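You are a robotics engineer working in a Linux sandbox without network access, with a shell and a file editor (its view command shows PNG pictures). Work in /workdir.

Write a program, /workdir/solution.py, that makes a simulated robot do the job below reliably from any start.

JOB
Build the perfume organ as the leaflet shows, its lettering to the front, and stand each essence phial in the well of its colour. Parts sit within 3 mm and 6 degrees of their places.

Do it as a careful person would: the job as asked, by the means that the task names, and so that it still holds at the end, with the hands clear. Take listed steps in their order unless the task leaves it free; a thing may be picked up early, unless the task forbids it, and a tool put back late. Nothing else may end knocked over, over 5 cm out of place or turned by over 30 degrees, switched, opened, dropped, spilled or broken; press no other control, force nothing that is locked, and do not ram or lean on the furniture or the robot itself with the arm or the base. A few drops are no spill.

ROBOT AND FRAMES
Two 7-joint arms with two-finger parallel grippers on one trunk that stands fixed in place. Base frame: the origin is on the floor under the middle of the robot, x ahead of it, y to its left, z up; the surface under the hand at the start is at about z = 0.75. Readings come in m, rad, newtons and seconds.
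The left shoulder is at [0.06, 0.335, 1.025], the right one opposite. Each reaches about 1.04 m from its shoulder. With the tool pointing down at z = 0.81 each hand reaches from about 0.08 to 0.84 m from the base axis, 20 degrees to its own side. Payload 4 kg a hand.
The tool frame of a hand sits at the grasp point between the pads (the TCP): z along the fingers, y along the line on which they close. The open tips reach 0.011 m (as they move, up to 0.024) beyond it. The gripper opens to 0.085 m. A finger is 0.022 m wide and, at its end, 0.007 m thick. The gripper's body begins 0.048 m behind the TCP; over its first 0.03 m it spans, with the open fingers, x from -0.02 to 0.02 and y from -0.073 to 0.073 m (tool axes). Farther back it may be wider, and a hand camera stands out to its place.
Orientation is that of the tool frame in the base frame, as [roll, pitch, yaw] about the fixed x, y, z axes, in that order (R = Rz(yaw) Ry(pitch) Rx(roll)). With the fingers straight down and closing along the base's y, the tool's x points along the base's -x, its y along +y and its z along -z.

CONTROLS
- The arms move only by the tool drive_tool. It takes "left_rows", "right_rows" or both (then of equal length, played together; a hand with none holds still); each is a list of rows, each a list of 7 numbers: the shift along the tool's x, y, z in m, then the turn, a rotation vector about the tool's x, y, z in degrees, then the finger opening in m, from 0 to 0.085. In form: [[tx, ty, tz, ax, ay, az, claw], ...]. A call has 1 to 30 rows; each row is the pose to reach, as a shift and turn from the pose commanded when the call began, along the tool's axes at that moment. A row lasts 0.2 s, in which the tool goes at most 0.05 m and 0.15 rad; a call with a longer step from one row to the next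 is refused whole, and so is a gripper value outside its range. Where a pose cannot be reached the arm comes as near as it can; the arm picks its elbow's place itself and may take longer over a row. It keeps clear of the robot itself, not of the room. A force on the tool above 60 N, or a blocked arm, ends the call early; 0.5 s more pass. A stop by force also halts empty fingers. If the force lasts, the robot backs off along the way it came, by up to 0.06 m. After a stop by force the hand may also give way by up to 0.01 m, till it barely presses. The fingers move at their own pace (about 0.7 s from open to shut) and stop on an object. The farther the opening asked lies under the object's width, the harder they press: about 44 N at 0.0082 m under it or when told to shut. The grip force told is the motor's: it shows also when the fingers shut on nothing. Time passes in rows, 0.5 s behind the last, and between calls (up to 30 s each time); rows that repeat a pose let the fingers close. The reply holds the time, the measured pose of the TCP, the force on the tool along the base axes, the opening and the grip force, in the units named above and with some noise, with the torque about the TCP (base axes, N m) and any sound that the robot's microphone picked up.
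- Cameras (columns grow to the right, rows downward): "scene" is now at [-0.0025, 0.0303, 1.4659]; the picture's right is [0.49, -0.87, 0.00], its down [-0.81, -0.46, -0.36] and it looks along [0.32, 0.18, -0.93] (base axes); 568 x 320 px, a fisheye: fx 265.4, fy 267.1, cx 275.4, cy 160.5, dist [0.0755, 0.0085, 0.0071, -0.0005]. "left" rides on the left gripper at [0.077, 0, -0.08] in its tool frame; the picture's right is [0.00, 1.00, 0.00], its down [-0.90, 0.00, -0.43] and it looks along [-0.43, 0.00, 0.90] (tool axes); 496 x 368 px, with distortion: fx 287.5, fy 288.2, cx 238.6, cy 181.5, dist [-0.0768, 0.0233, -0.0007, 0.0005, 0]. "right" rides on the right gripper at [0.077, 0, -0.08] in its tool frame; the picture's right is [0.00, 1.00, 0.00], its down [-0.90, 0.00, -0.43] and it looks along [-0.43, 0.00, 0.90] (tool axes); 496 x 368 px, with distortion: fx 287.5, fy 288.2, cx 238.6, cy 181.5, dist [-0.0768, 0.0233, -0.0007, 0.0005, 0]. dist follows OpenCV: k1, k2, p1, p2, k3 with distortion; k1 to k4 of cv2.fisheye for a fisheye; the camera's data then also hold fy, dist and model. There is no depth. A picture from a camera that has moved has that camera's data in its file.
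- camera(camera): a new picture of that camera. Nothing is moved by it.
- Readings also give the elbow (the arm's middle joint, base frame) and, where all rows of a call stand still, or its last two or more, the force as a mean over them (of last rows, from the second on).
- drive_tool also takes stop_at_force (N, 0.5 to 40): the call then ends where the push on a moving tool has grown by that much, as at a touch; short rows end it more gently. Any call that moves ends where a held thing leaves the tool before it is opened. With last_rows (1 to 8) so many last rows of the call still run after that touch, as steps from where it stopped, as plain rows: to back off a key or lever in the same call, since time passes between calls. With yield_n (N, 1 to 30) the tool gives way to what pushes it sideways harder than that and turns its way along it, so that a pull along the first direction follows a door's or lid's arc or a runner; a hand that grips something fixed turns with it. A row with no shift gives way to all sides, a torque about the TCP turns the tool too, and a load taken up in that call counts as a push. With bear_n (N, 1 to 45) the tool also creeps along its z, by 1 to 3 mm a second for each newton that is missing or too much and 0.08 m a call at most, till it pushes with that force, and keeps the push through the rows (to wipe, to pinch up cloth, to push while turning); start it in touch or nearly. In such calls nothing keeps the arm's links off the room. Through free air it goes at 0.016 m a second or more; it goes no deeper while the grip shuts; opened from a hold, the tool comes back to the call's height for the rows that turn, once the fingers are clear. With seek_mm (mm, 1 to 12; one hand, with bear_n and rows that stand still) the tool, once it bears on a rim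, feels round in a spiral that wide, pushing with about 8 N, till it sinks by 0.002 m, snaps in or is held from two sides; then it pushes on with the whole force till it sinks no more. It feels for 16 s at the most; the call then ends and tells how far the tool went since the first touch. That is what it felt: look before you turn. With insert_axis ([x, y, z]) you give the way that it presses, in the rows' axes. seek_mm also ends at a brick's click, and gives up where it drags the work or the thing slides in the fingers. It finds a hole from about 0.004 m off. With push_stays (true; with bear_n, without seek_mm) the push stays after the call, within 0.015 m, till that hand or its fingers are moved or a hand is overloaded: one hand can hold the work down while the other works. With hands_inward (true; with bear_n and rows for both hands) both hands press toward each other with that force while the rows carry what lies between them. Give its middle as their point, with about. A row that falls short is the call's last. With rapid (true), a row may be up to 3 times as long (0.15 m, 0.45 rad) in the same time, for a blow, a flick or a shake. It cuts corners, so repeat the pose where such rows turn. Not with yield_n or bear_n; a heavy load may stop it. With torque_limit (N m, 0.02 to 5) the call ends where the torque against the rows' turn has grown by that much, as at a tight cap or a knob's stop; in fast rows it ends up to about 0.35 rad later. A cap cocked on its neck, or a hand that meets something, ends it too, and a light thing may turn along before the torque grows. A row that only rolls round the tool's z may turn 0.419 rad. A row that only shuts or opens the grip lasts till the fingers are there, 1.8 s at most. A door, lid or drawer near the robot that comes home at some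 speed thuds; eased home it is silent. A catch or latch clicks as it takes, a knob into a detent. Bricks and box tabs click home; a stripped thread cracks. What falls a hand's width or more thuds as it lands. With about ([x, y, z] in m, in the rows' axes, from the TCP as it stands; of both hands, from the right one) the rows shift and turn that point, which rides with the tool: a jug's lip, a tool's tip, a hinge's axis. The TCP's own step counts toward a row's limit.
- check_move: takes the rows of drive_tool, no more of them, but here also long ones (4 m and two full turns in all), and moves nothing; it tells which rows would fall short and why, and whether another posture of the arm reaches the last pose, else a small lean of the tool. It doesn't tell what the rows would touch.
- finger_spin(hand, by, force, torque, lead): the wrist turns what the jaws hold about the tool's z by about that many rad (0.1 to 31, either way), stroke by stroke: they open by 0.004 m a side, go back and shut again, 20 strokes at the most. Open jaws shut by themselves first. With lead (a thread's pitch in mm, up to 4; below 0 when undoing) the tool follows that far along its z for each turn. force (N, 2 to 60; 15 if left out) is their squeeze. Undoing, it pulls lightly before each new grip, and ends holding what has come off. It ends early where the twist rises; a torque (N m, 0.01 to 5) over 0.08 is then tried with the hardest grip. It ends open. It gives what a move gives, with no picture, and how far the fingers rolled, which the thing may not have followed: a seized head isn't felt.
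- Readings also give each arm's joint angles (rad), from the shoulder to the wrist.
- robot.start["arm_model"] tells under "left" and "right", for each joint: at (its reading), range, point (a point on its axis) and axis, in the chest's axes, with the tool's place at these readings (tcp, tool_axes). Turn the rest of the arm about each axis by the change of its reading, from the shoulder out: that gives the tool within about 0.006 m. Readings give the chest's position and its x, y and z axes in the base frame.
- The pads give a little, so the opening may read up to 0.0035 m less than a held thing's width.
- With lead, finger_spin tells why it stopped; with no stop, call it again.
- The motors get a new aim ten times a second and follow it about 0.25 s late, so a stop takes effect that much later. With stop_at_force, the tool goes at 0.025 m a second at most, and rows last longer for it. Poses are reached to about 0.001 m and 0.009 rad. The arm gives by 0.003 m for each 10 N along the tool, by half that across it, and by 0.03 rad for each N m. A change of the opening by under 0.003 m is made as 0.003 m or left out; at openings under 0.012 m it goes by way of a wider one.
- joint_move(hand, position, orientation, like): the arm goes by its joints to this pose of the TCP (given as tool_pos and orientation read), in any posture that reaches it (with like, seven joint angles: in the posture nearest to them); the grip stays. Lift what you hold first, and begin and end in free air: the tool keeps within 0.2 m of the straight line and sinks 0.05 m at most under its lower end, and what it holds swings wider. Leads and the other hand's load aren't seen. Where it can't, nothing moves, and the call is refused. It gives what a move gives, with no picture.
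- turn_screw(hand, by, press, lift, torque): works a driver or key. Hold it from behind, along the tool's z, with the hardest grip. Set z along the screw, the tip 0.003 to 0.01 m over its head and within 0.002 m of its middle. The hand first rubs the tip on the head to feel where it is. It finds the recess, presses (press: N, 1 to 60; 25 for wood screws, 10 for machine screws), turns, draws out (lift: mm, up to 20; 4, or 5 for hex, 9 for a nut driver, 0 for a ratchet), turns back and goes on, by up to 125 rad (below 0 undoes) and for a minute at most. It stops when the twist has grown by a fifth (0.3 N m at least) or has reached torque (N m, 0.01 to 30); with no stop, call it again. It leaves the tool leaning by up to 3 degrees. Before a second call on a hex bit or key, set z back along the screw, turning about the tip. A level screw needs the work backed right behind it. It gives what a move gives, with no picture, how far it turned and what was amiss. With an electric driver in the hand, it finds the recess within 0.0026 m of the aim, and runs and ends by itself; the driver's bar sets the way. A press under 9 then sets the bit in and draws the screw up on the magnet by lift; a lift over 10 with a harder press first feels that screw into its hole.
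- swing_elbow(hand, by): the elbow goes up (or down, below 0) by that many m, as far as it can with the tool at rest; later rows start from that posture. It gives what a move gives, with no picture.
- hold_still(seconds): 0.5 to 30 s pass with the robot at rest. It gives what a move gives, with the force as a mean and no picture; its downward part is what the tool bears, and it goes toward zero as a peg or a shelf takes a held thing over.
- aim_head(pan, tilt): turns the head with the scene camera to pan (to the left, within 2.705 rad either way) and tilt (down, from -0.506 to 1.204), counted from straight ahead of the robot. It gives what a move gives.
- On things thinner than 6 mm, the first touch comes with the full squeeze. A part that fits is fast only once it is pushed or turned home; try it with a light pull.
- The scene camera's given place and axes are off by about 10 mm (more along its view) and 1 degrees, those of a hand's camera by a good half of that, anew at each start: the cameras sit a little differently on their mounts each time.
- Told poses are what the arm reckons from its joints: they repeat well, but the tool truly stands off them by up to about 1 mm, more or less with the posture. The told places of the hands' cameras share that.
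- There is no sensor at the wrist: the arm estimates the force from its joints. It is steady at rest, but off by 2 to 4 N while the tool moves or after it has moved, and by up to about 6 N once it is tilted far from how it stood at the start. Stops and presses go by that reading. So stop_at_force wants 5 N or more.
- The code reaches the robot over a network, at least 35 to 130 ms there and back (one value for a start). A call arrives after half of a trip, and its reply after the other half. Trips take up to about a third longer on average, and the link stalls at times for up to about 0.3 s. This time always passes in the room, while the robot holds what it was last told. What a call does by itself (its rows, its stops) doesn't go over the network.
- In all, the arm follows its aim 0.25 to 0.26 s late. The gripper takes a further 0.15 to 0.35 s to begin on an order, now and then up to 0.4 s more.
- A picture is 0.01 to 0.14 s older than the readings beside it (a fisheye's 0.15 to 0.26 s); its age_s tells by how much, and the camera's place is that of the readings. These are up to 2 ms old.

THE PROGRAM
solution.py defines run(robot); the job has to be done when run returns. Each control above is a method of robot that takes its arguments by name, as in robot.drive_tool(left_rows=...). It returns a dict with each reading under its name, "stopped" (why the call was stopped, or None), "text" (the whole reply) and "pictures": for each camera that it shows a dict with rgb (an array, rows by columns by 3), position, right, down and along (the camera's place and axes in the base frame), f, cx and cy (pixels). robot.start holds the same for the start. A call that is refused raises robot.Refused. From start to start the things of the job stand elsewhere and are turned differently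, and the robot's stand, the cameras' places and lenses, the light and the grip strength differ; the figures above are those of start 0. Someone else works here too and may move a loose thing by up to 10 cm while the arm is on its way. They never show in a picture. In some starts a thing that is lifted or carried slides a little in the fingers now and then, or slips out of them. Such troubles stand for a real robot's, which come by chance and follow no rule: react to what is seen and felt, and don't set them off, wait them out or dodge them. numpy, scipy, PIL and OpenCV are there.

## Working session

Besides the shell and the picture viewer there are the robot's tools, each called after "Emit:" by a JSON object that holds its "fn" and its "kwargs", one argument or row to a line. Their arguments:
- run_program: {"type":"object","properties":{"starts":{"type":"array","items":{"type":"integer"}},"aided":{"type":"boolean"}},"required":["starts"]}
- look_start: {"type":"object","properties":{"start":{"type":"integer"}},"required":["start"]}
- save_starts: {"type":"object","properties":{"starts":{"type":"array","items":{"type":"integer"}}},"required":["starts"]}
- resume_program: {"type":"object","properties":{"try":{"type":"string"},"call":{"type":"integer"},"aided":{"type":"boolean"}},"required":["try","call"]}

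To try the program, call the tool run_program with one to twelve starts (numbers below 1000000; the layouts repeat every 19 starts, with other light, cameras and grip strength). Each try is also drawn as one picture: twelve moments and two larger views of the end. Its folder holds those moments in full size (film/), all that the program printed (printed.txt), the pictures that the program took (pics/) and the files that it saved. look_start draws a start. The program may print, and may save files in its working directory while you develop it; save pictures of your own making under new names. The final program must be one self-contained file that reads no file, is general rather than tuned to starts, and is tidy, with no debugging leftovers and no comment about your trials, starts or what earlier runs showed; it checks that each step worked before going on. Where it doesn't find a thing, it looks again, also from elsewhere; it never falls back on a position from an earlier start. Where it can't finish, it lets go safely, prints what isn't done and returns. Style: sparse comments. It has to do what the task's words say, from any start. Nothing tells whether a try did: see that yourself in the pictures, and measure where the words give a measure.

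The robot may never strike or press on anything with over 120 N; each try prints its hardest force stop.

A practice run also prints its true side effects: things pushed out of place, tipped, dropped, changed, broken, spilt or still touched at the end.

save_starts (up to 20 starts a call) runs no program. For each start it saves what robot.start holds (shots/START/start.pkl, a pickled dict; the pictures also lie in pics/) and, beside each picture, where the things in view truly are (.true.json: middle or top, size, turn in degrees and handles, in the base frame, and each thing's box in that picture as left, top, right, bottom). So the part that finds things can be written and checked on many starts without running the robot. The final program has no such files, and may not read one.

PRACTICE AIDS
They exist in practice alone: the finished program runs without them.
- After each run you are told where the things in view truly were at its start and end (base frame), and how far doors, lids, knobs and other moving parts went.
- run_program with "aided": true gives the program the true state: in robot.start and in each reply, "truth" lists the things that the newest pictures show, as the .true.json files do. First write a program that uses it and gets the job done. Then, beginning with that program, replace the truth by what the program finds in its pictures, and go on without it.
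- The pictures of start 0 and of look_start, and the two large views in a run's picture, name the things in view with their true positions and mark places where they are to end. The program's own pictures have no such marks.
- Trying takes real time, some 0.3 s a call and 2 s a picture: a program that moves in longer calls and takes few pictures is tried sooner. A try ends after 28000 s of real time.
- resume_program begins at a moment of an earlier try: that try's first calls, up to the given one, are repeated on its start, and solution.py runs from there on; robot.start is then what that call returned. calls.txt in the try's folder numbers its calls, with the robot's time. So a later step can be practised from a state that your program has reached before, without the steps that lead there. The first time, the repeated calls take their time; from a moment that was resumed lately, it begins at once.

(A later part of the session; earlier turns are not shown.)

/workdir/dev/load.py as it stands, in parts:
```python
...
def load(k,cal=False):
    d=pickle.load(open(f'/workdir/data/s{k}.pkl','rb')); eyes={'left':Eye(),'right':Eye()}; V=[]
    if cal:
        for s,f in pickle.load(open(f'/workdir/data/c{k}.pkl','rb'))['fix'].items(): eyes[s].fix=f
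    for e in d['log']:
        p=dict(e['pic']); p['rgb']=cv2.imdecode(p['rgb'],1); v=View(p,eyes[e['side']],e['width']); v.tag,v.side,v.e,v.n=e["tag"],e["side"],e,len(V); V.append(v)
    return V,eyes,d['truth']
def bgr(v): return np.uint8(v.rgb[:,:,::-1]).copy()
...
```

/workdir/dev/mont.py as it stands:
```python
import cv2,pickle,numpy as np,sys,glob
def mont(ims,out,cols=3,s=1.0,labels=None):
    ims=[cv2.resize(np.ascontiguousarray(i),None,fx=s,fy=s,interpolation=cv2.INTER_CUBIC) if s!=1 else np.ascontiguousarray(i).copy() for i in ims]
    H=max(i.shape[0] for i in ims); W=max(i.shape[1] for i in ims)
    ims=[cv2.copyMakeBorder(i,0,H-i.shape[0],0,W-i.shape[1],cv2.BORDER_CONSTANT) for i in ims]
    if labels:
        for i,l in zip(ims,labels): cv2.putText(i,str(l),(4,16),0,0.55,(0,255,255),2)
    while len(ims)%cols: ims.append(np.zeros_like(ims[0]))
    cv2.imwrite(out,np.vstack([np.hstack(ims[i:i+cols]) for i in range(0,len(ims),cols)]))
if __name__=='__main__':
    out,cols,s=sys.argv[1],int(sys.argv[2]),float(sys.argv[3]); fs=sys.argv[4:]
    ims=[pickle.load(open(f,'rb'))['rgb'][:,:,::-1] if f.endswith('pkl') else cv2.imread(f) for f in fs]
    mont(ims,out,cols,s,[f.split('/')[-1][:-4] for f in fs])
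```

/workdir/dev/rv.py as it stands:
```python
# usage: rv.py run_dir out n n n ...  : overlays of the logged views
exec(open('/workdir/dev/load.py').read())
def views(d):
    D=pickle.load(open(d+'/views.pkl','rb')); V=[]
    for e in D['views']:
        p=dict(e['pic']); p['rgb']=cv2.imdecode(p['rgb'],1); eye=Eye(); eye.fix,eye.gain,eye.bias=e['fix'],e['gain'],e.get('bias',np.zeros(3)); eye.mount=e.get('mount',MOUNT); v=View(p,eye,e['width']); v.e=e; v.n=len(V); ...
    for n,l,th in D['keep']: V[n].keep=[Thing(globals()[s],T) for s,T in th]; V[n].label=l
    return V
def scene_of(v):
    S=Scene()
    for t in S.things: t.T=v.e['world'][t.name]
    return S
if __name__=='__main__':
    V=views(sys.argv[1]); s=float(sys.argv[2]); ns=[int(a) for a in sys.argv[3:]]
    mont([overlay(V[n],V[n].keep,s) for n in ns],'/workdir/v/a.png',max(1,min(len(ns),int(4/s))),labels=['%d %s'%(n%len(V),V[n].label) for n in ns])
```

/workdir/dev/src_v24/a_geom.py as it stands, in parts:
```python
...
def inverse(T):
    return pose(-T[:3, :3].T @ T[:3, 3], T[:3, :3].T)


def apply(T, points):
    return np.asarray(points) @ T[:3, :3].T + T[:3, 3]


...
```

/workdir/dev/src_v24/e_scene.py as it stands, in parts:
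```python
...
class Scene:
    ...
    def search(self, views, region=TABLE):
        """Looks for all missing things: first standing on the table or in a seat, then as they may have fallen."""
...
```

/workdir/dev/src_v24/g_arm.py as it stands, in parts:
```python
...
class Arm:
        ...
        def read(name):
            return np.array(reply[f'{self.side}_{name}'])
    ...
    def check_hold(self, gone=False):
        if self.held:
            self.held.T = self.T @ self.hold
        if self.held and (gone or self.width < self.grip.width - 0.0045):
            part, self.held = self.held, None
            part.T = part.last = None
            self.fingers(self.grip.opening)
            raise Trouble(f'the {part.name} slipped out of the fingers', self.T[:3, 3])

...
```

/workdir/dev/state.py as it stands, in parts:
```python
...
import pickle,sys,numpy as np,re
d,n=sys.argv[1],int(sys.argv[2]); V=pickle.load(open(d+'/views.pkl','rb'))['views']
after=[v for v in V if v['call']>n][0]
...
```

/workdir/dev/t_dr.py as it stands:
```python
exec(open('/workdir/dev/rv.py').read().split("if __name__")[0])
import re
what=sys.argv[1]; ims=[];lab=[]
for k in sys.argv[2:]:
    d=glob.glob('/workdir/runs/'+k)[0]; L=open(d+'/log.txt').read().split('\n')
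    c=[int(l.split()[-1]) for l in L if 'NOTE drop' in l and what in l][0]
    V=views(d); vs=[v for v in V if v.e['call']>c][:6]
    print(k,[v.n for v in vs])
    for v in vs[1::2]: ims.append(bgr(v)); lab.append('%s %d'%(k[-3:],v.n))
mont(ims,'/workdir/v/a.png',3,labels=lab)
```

View /workdir/v/a.png

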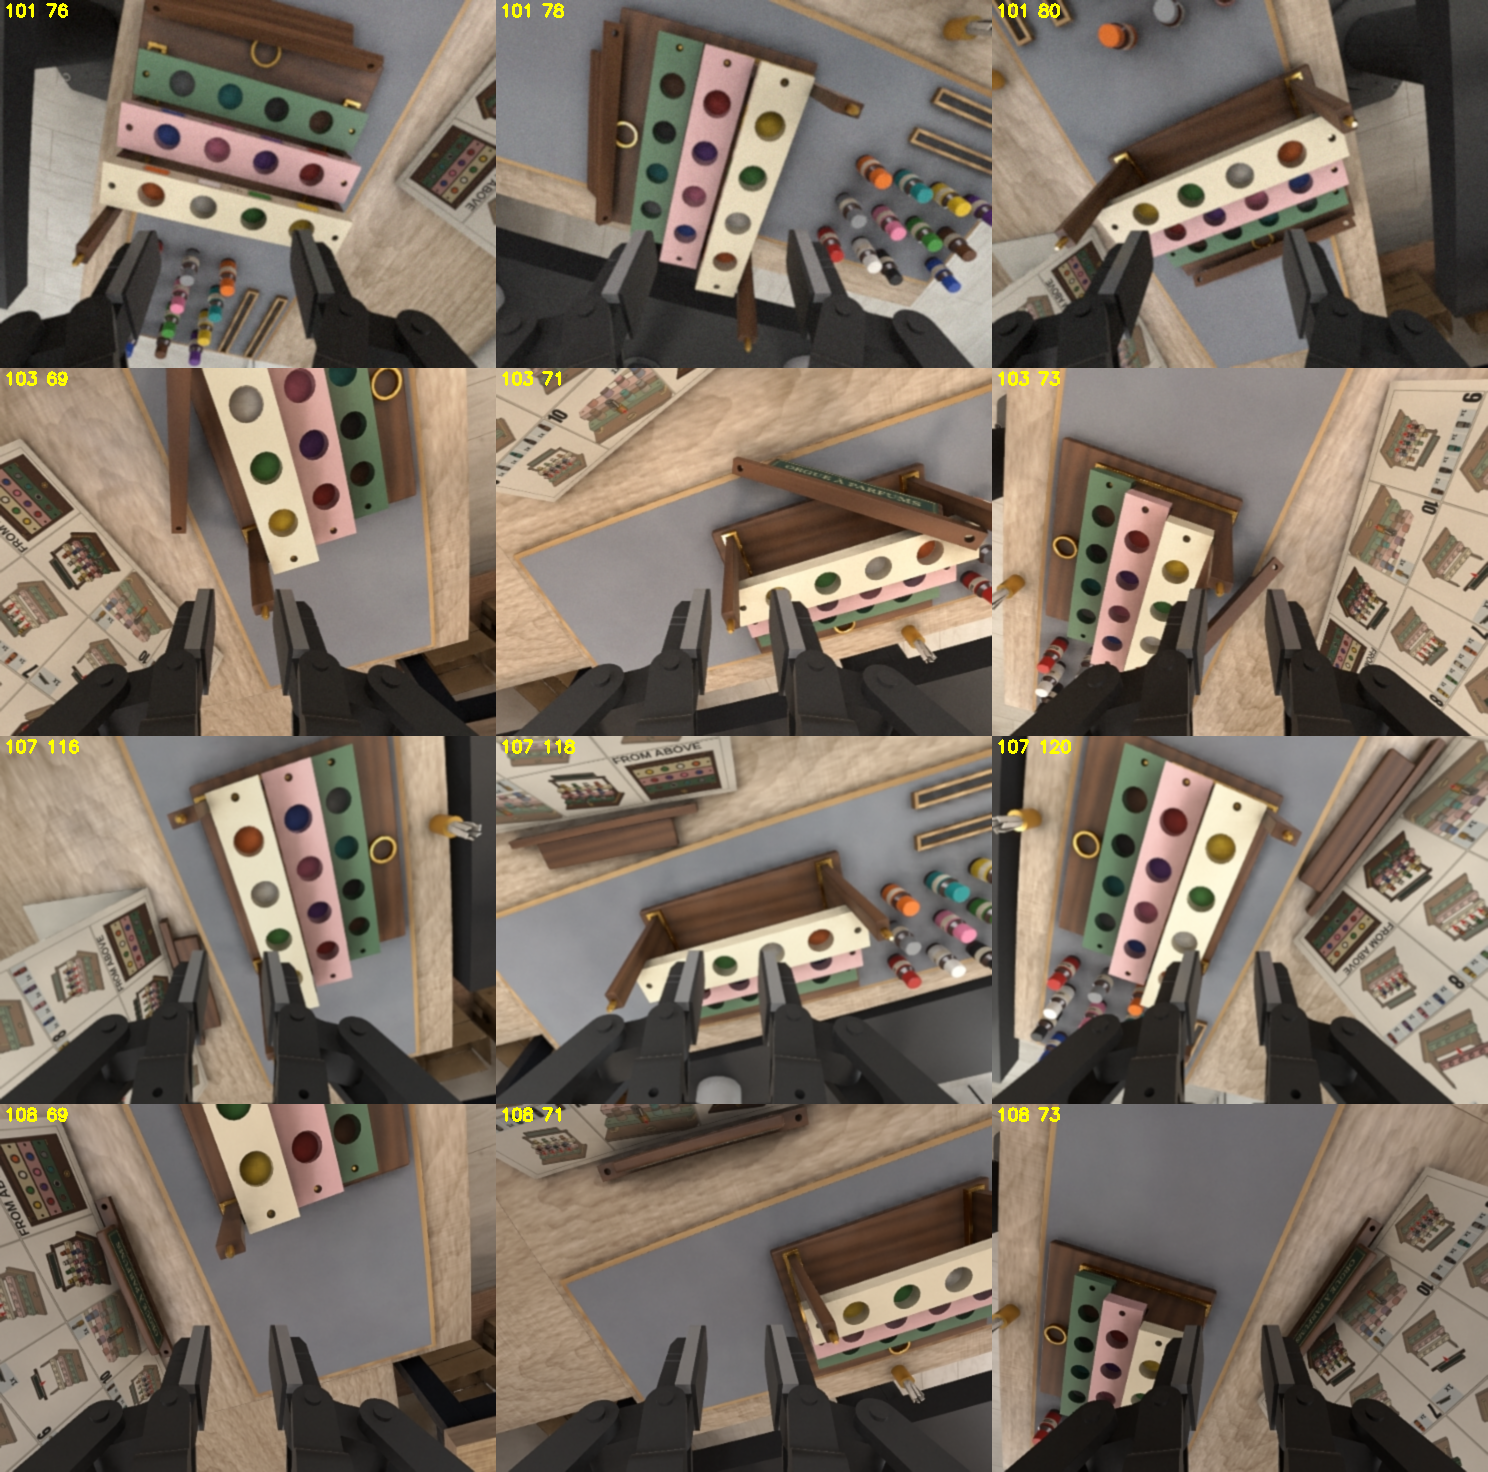

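```bash
cd /workdir && cat > dev/t_slips.py <<'EOF'
exec(open('/workdir/dev/load.py').read())
import re
for d in sorted(glob.glob('/workdir/runs/0[1-4]*')):
    if not os.path.exists(d+'/log.txt') or not os.path.exists(d+'/views.pkl'): continue
    L=open(d+'/log.txt').read().split('\n')
    if any('NOTE drop' in l for l in L): continue
    hits=[(int(re.match(r'TROUBLE (\d+)',l)[1]),re.search(r"the ([a-z ]+) slipped",l)[1],i) for i,l in enumerate(L) if 'slipped out' in l and re.match(r'TROUBLE \d+',l)]
    if not hits: continue
    D=pickle.load(open(d+'/views.pkl','rb'))
    for n,name,i in hits:
        try:
            v=[e for e in D['views'] if e['call']<=n][-1]; k=0 if v['side']=='left' else 3
            c=[c for c in D['calls'] if c[0]<=n and c[4][k] is not None]
            p=np.array(c[-1][4][k]); pick=v['world'][name]; base=v['world']['base']
            print(d[14:],name.ljust(13),'since look',n-v['call'],'from last look',((p-v['told'][:3,3])*1000).round(),'on base',(apply(inverse(base),p)*1000).round(), 'held' if v['held'] else '')
        except Exception as e: print(d,name,repr(e))
EOF
python3 dev/t_slips.py | cut -c1-150
```

```text
015_start21 pink tier     since look 2 from last look [  0.   1. -14.] on base [ -1.  11. 115.] held
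022_start28 crest         since look 3 from last look [  0.   0. 160.] on base [-264.  133.  205.] 
023_start58 purple phial  since look 2 from last look [ 0.  0. 31.] on base [-370.  -23.   97.] 
023_start58 strip pot     since look 3 from last look [-29. 126. 111.] on base [-190. -152.  137.] 
023_start59 right cheek   since look 2 from last look [ 0.  1. 31.] on base [344. 142. 117.] 
023_start59 orange phial  since look 2 from last look [ 1.  0. 30.] on base [196.  32.  96.] 
036_start75 green tier    since look 3 from last look [ 0.  0. 30.] on base [-292.   -8.   56.] 
036_start75 black phial   since look 3 from last look [-1. -0. 30.] on base [310. -90.  98.] 
036_start97 red phial     since look 4 from last look [  5.  16. 130.] on base [179. -80. 197.] 
038_start102 pink tier     since look 4 from last look [-11. -44. 210.] on base [-247.   56.  241.] 
038_start104 pink phial    since look 4 from last look [  7.  47. 131.] on base [205. -21. 198.] 
038_start107 pink tier     since look 4 from last look [ -5. -29. 211.] on base [-262.   64.  242.] 
038_start108 crest         since look 4 from last look [ -0.   0. 135.] on base [-327.  133.  181.] 
039_start110 purple phial  since look 4 from last look [ -1.  22. 150.] on base [351.  24. 217.] 
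039_start114 right cheek   since look 2 from last look [4. 3. 6.] on base [110.  47. 131.] held
040_start121 orange phial  since look 4 from last look [  0.  -1. 160.] on base [198.  35. 227.] 
040_start125 left cheek    since look 4 from last look [ -2.  31. 110.] on base [-145.  313.  196.] 
040_start126 left cheek    since look 7 from last look [-86. 455.  58.] on base [-112.   44.  143.] 
042_start134 grey phial    since look 4 from last look [ 10.  27. 189.] on base [-179.   39.  256.] 
042_start138 left cheek    since look 4 from last look [-45. 453.  76.] on base [-112.   43.  162.] 
042_start138 pink tier     since look 4 from last look [ 0. -0. 38.] on base [-291.   68.   69.] 
043_start135 strip pot     since look 4 from last look [  1.  -0. 161.] on base [119. 162. 196.] 
043_start138 pink tier     since look 4 from last look [ -33. -145.  230.] on base [-147.   35.  261.] 
043_start147 left cheek    since look 3 from last look [ 0.  1. 31.] on base [338.  87. 113.] 
043_start147 pink tier     since look 3 from last look [-0. -0. 30.] on base [-354.   69.   57.] 
043_start149 left cheek    since look 4 from last look [-44. 454.  76.] on base [-112.   44.  163.] 
```

```bash
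cd /workdir && python3 dev/t_dr.py crest 045_start109 045_start110 045_start111 045_start112
```

```text
045_start109 [75, 76, 77, 78, 79, 80]
045_start110 [69, 70, 71, 72, 73, 74]
045_start111 [106, 107, 108, 109, 110, 111]
045_start112 [68, 69, 70, 71, 72, 73]
```

View /workdir/v/a.png

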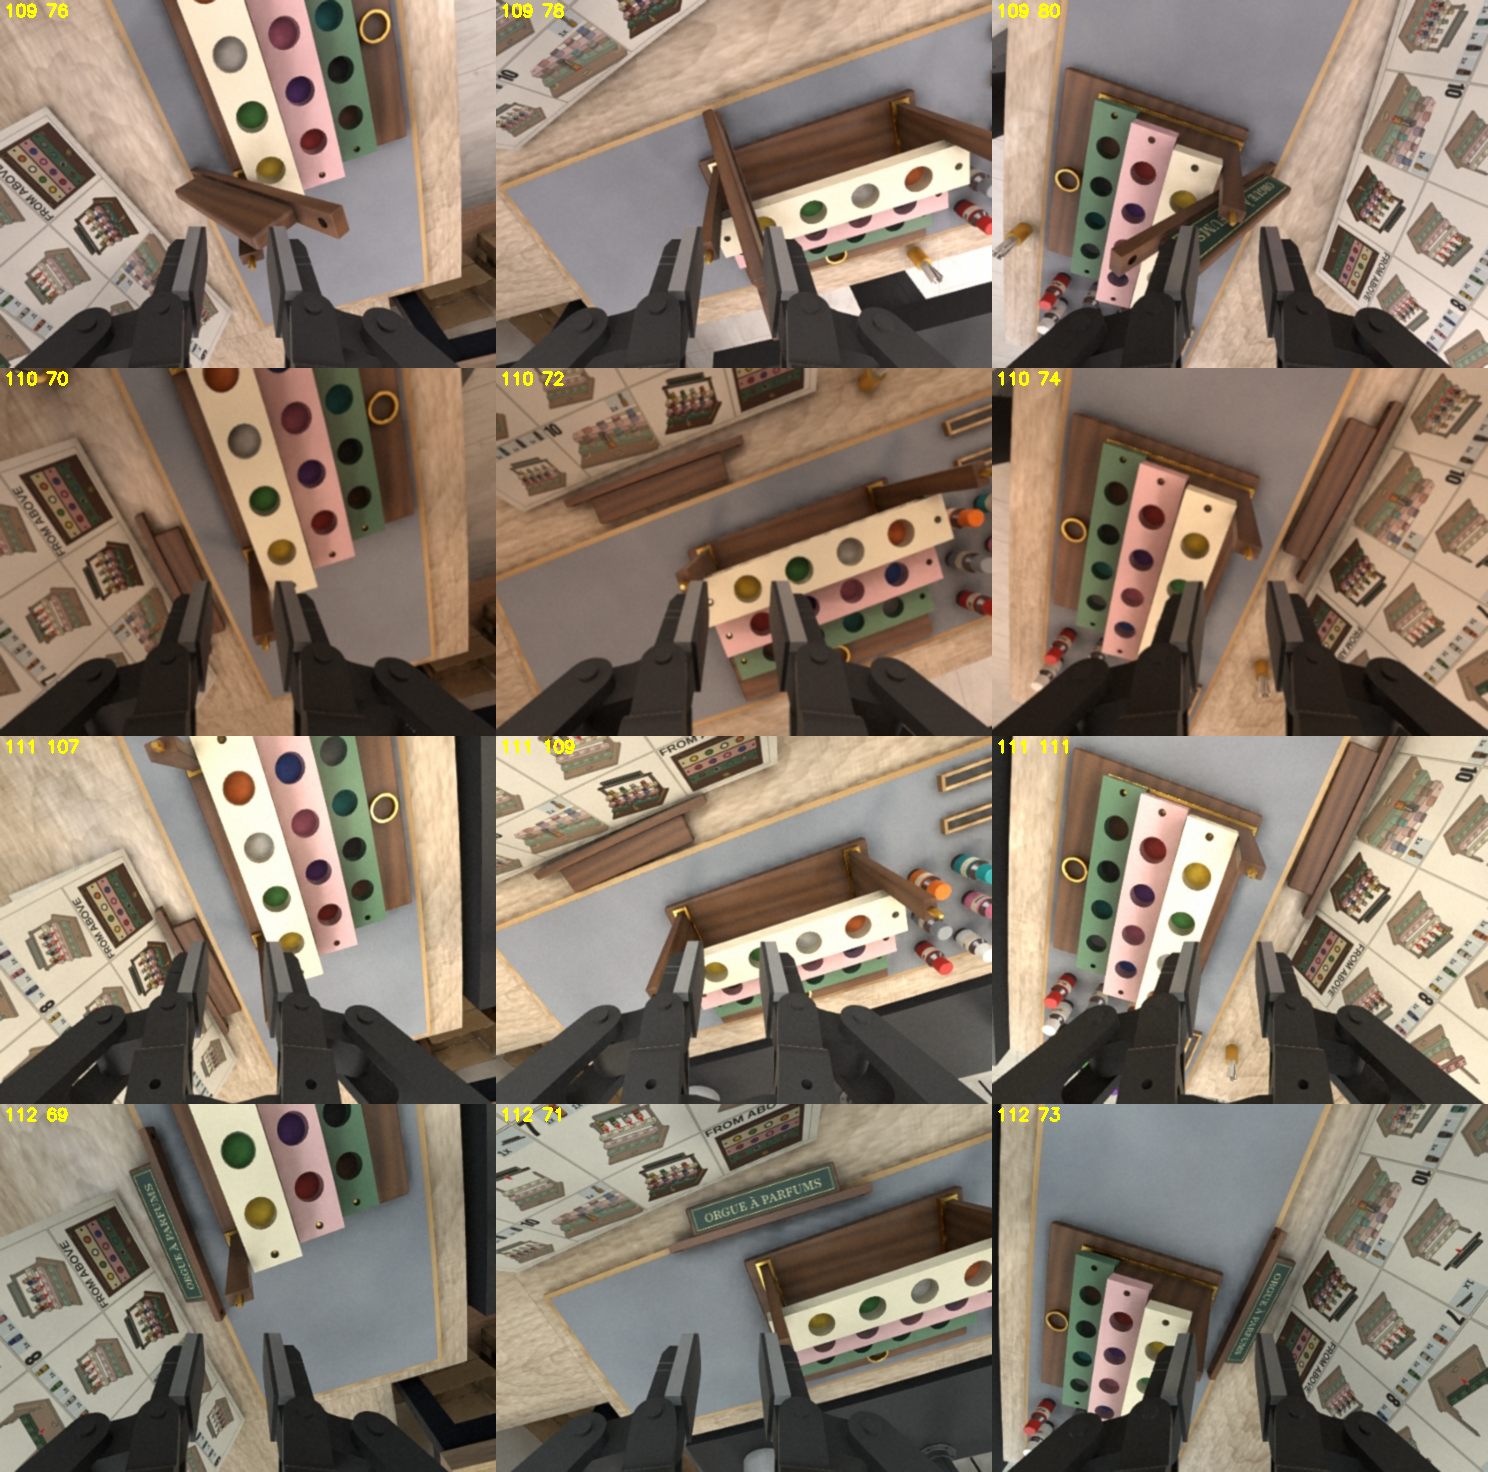

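```bash
cd /workdir && python3 dev/t_dr.py tier 045_start102 045_start104 045_start105 && cp v/a.png v/b.png && python3 dev/t_dr.py crest 045_start102 045_start104 045_start105 045_start106; for k in 102 104 105 107 108 110 112; do echo == $k; awk '/NOTE drop/ {s=1} s && /found|TROUBLE|NOTE|sweep/' runs/045_start$k/log.txt | cut -c1-100 | uniq | head -14; done
```

```text
045_start102 [79, 80, 81, 82, 83, 84]
045_start104 [59, 60, 61, 62, 63, 64]
045_start105 [79, 80, 81, 82, 83, 84]
045_start102 [163, 164, 165, 166, 167, 168]
045_start104 [154, 155, 156, 157, 158, 159]
045_start105 [243, 244, 245, 246, 247, 248]
045_start106 [91, 92, 93, 94, 95, 96]
== 102
NOTE drop pink tier [-36.1  18.9 229.2] call 215
TROUBLE 219 ('the pink tier slipped out of the fingers',) None
 sweep for pink tier None
NOTE drop crest [-36.   99.2 234.2] call 425
TROUBLE 429 ('the crest slipped out of the fingers',) None
  found crest 0.62 hue 0.1 lean 3 [698.1 172.2 755.5]
TROUBLE 457 ('the crest is not in the fingers',) None
  found crest 0.60 hue 0.4 lean 0 [697.5 172.  755.2]
TROUBLE 476 ('the crest is not where it was',) None
  found crest 0.62 hue 0.6 lean 1 [697.4 171.6 755.1]
TROUBLE 496 ('the crest is not where it was',) None
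  found crest 0.61 hue 0.4 lean 1 [697.5 172.  755.5]
TROUBLE 516 ('the crest is not where it was',) None
  found crest 0.62 hue 0.6 lean 1 [697.5 171.5 755. ]
== 104
NOTE drop cream tier [-172.7  -26.8  229.7] call 171
TROUBLE 175 ('the cream tier slipped out of the fingers',) None
 sweep for cream tier None
 sweep for cream tier [0.3 0.2 0.8]
 sweep for cream tier None
 sweep for cream tier [0.3 0.2 0.8]
 sweep for cream tier None
NOTE drop crest [-72.3 103.4 229.7] call 413
TROUBLE 417 ('the crest slipped out of the fingers',) None
 sweep for crest [0.6 0.2 0.8]
  found crest 0.65 hue 1.1 lean 8 [622.7 165.7 747.6]
TROUBLE 485 ('the crest is not where it was',) None
 sweep for crest [0.6 0.2 0.8]
  found crest 0.55 hue 1.1 lean 18 [617.5 137.9 745.2]
== 105
NOTE drop green tier [-109.3  -25.6  131.6] call 235
TROUBLE 239 ('the green tier slipped out of the fingers',) None
 sweep for green tier None
 sweep for green tier [ 0.6 -0.2  0.8]
 sweep for green tier None
 sweep for cream tier None
 sweep for cream tier [ 0.6 -0.2  0.8]
NOTE drop crest [ -0.1  93.1 235.7] call 649
TROUBLE 653 ('the crest slipped out of the fingers',) None
 sweep for crest [0.6 0.1 1. ]
  found crest 0.75 hue 0.1 lean 11 [578.8 147.3 939.4]
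== 107
NOTE drop cream tier [-96.   10.8 230. ] call 254
TROUBLE 258 ('the cream tier slipped out of the fingers',) None
  found cream tier 0.91 hue 0.2 lean 0 [394.9 244.1 843.2]
 sweep for pink tier None
  found pink tier 0.94 hue 0.4 lean 0 [393.3 147.8 825.7]
NOTE drop crest [-36.2  97.3 231.8] call 326
TROUBLE 330 ('the crest slipped out of the fingers',) None
  found crest 0.68 hue 0.2 lean 95 [616.8 275.  760.1]
TROUBLE 342 ('no grip for the crest',) None
TROUBLE 355 ('no grip for the crest',) None
TROUBLE 372 ('no grip for the crest',) None
TROUBLE 389 ('no grip for the crest',) None
TROUBLE 406 ('no grip for the crest',) None
== 108
NOTE drop pink tier [  0.9  11.2 195.6] call 152
TROUBLE 156 ('the pink tier slipped out of the fingers',) None
  found pink tier 0.97 hue 0.1 lean 0 [497.9   0.6 825.1]
NOTE drop crest [-144.5  113.   223.3] call 208
TROUBLE 212 ('the crest slipped out of the fingers',) None
  found crest 0.83 hue 0.4 lean 0 [740.1 169.9 749.3]
TROUBLE 229 ('no grip for the crest',) None
TROUBLE 246 ('no grip for the crest',) None
TROUBLE 261 ('no grip for the crest',) None
TROUBLE 276 ('no grip for the crest',) None
TROUBLE 291 ('no grip for the crest',) None
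== 110
NOTE drop cream tier [ -0.5  61.5 161.6] call 169
TROUBLE 173 ('the cream tier slipped out of the fingers',) None
  found cream tier 0.93 hue 0.1 lean 0 [598.2  49.6 857.4]
NOTE drop crest [-36.1  97.2 235.8] call 197
TROUBLE 201 ('the crest slipped out of the fingers',) None
  found crest 0.56 hue 0.4 lean 12 [711.9 158.9 749.5]
crest NOTE aside left [595.8 339.3 758.6] call 218
TROUBLE 221 ('the crest is not where it was',) None
  found crest 0.68 hue 0.1 lean 95 [762.9 190.1 759.5]
TROUBLE 239 ('no grip for the crest',) None
TROUBLE 254 ('no grip for the crest',) None
TROUBLE 269 ('no grip for the crest',) None
TROUBLE 284 ('no grip for the crest',) None
== 112
NOTE drop pink tier [  0.9  11.2 197.4] call 141
TROUBLE 145 ('the pink tier slipped out of the fingers',) None
  found pink tier 0.96 hue 0.1 lean 0 [399.2  92.3 825.2]
NOTE drop crest [-179.2  110.2  231.1] call 188
TROUBLE 192 ('the crest slipped out of the fingers',) None
  found crest 0.55 hue 0.9 lean 108 [585.9 227.4 768.6]
TROUBLE 206 ('no grip for the crest',) None
 sweep for crest [0.5 0.2 0.8]
  found crest 0.63 hue 2.4 lean 4 [538.6 184.3 751.5]
crest NOTE aside left [302.3 382.5 758.9] call 270
TROUBLE 277 ('the crest is not where it was',) None
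 sweep for crest [0.5 0.2 0.8]
  found crest 0.64 hue 0.8 lean 2 [537.9 184.6 748.6]
TROUBLE 349 ('the crest is not where it was',) None
```

View /workdir/v/b.png

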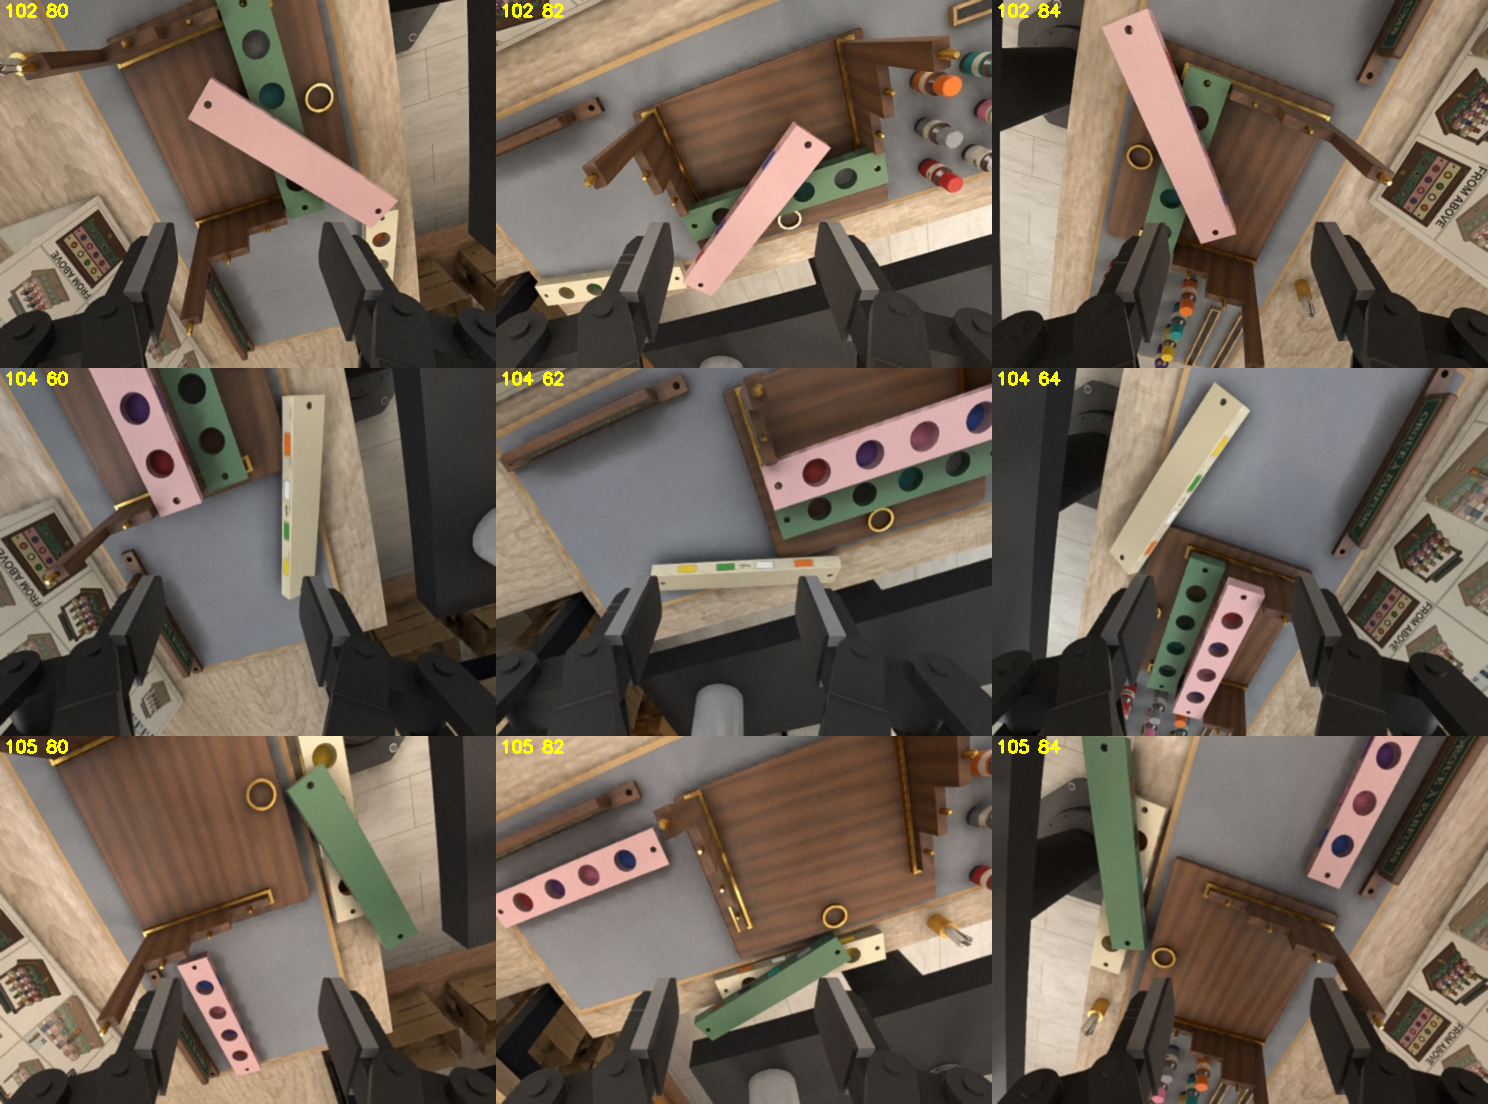

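```bash
cd /workdir && cat dev/state.py dev/sub.py; python3 - <<'EOF'
exec(open('/workdir/dev/rv.py').read().split("if __name__")[0])
V=views('runs/045_start104'); V2=views('runs/045_start102')
ims=[cv2.resize(bgr(V[62])[150:260,130:370],None,fx=3,fy=3,interpolation=cv2.INTER_CUBIC),cv2.resize(bgr(V[64])[10:220,100:270],None,fx=3,fy=3,interpolation=cv2.INTER_CUBIC)]
ims+=[cv2.resize(bgr(V2[n]),None,fx=1.45,fy=1.45,interpolation=cv2.INTER_CUBIC) for n in (164,166)]
mont(ims,'/workdir/v/a.png',2)
EOF
```

```text
# state.py run call : prints a survey replacement that restores the state of that run at that call
import pickle,sys,numpy as np,re
d,n=sys.argv[1],int(sys.argv[2]); V=pickle.load(open(d+'/views.pkl','rb'))['views']
after=[v for v in V if v['call']>n][0]
cal={l.split()[1]:np.array([float(x) for x in re.findall(r'-?\d+\.\d*',l.split(']')[1])]) for l in open(d+'/log.txt') if l.startswith('cal')}
eyes={s:[(v['fix'].tolist(),v['gain'].tolist(),v['mount'].tolist()) for v in V if v['side']==s and v['call']>80][0] for s in ('left','right')}
print('\n_W=%r\n_E=%r\n_B=%r'%({k:None if T is None else T.tolist() for k,T in after['world'].items()},eyes,((cal['right']-cal['left'])/2000).tolist()))
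print('''def _survey(self):
    for t in self.scene.things: t.T=None if _W[t.name] is None else np.array(_W[t.name])
    for a in self.arms:
        a.eye.fix,a.eye.gain,a.eye.mount=map(np.array,_E[a.side]); a.correct(np.array(_B)*a.sign); a.claw=a.width; a.look()
    self.scene.level=self.scene.base.T[2,3]
    self.spots=[]
Workshop.survey=_survey''')
def sub(f,*pairs):
    f='/workdir/src/'+f if not f.startswith(('/','dev/')) else f
    s=open(f).read()
    for a,b in zip(pairs[::2],pairs[1::2]):
        assert s.count(a)==1,(f,a,s.count(a)); s=s.replace(a,b)
    open(f,'w').write(s)
```

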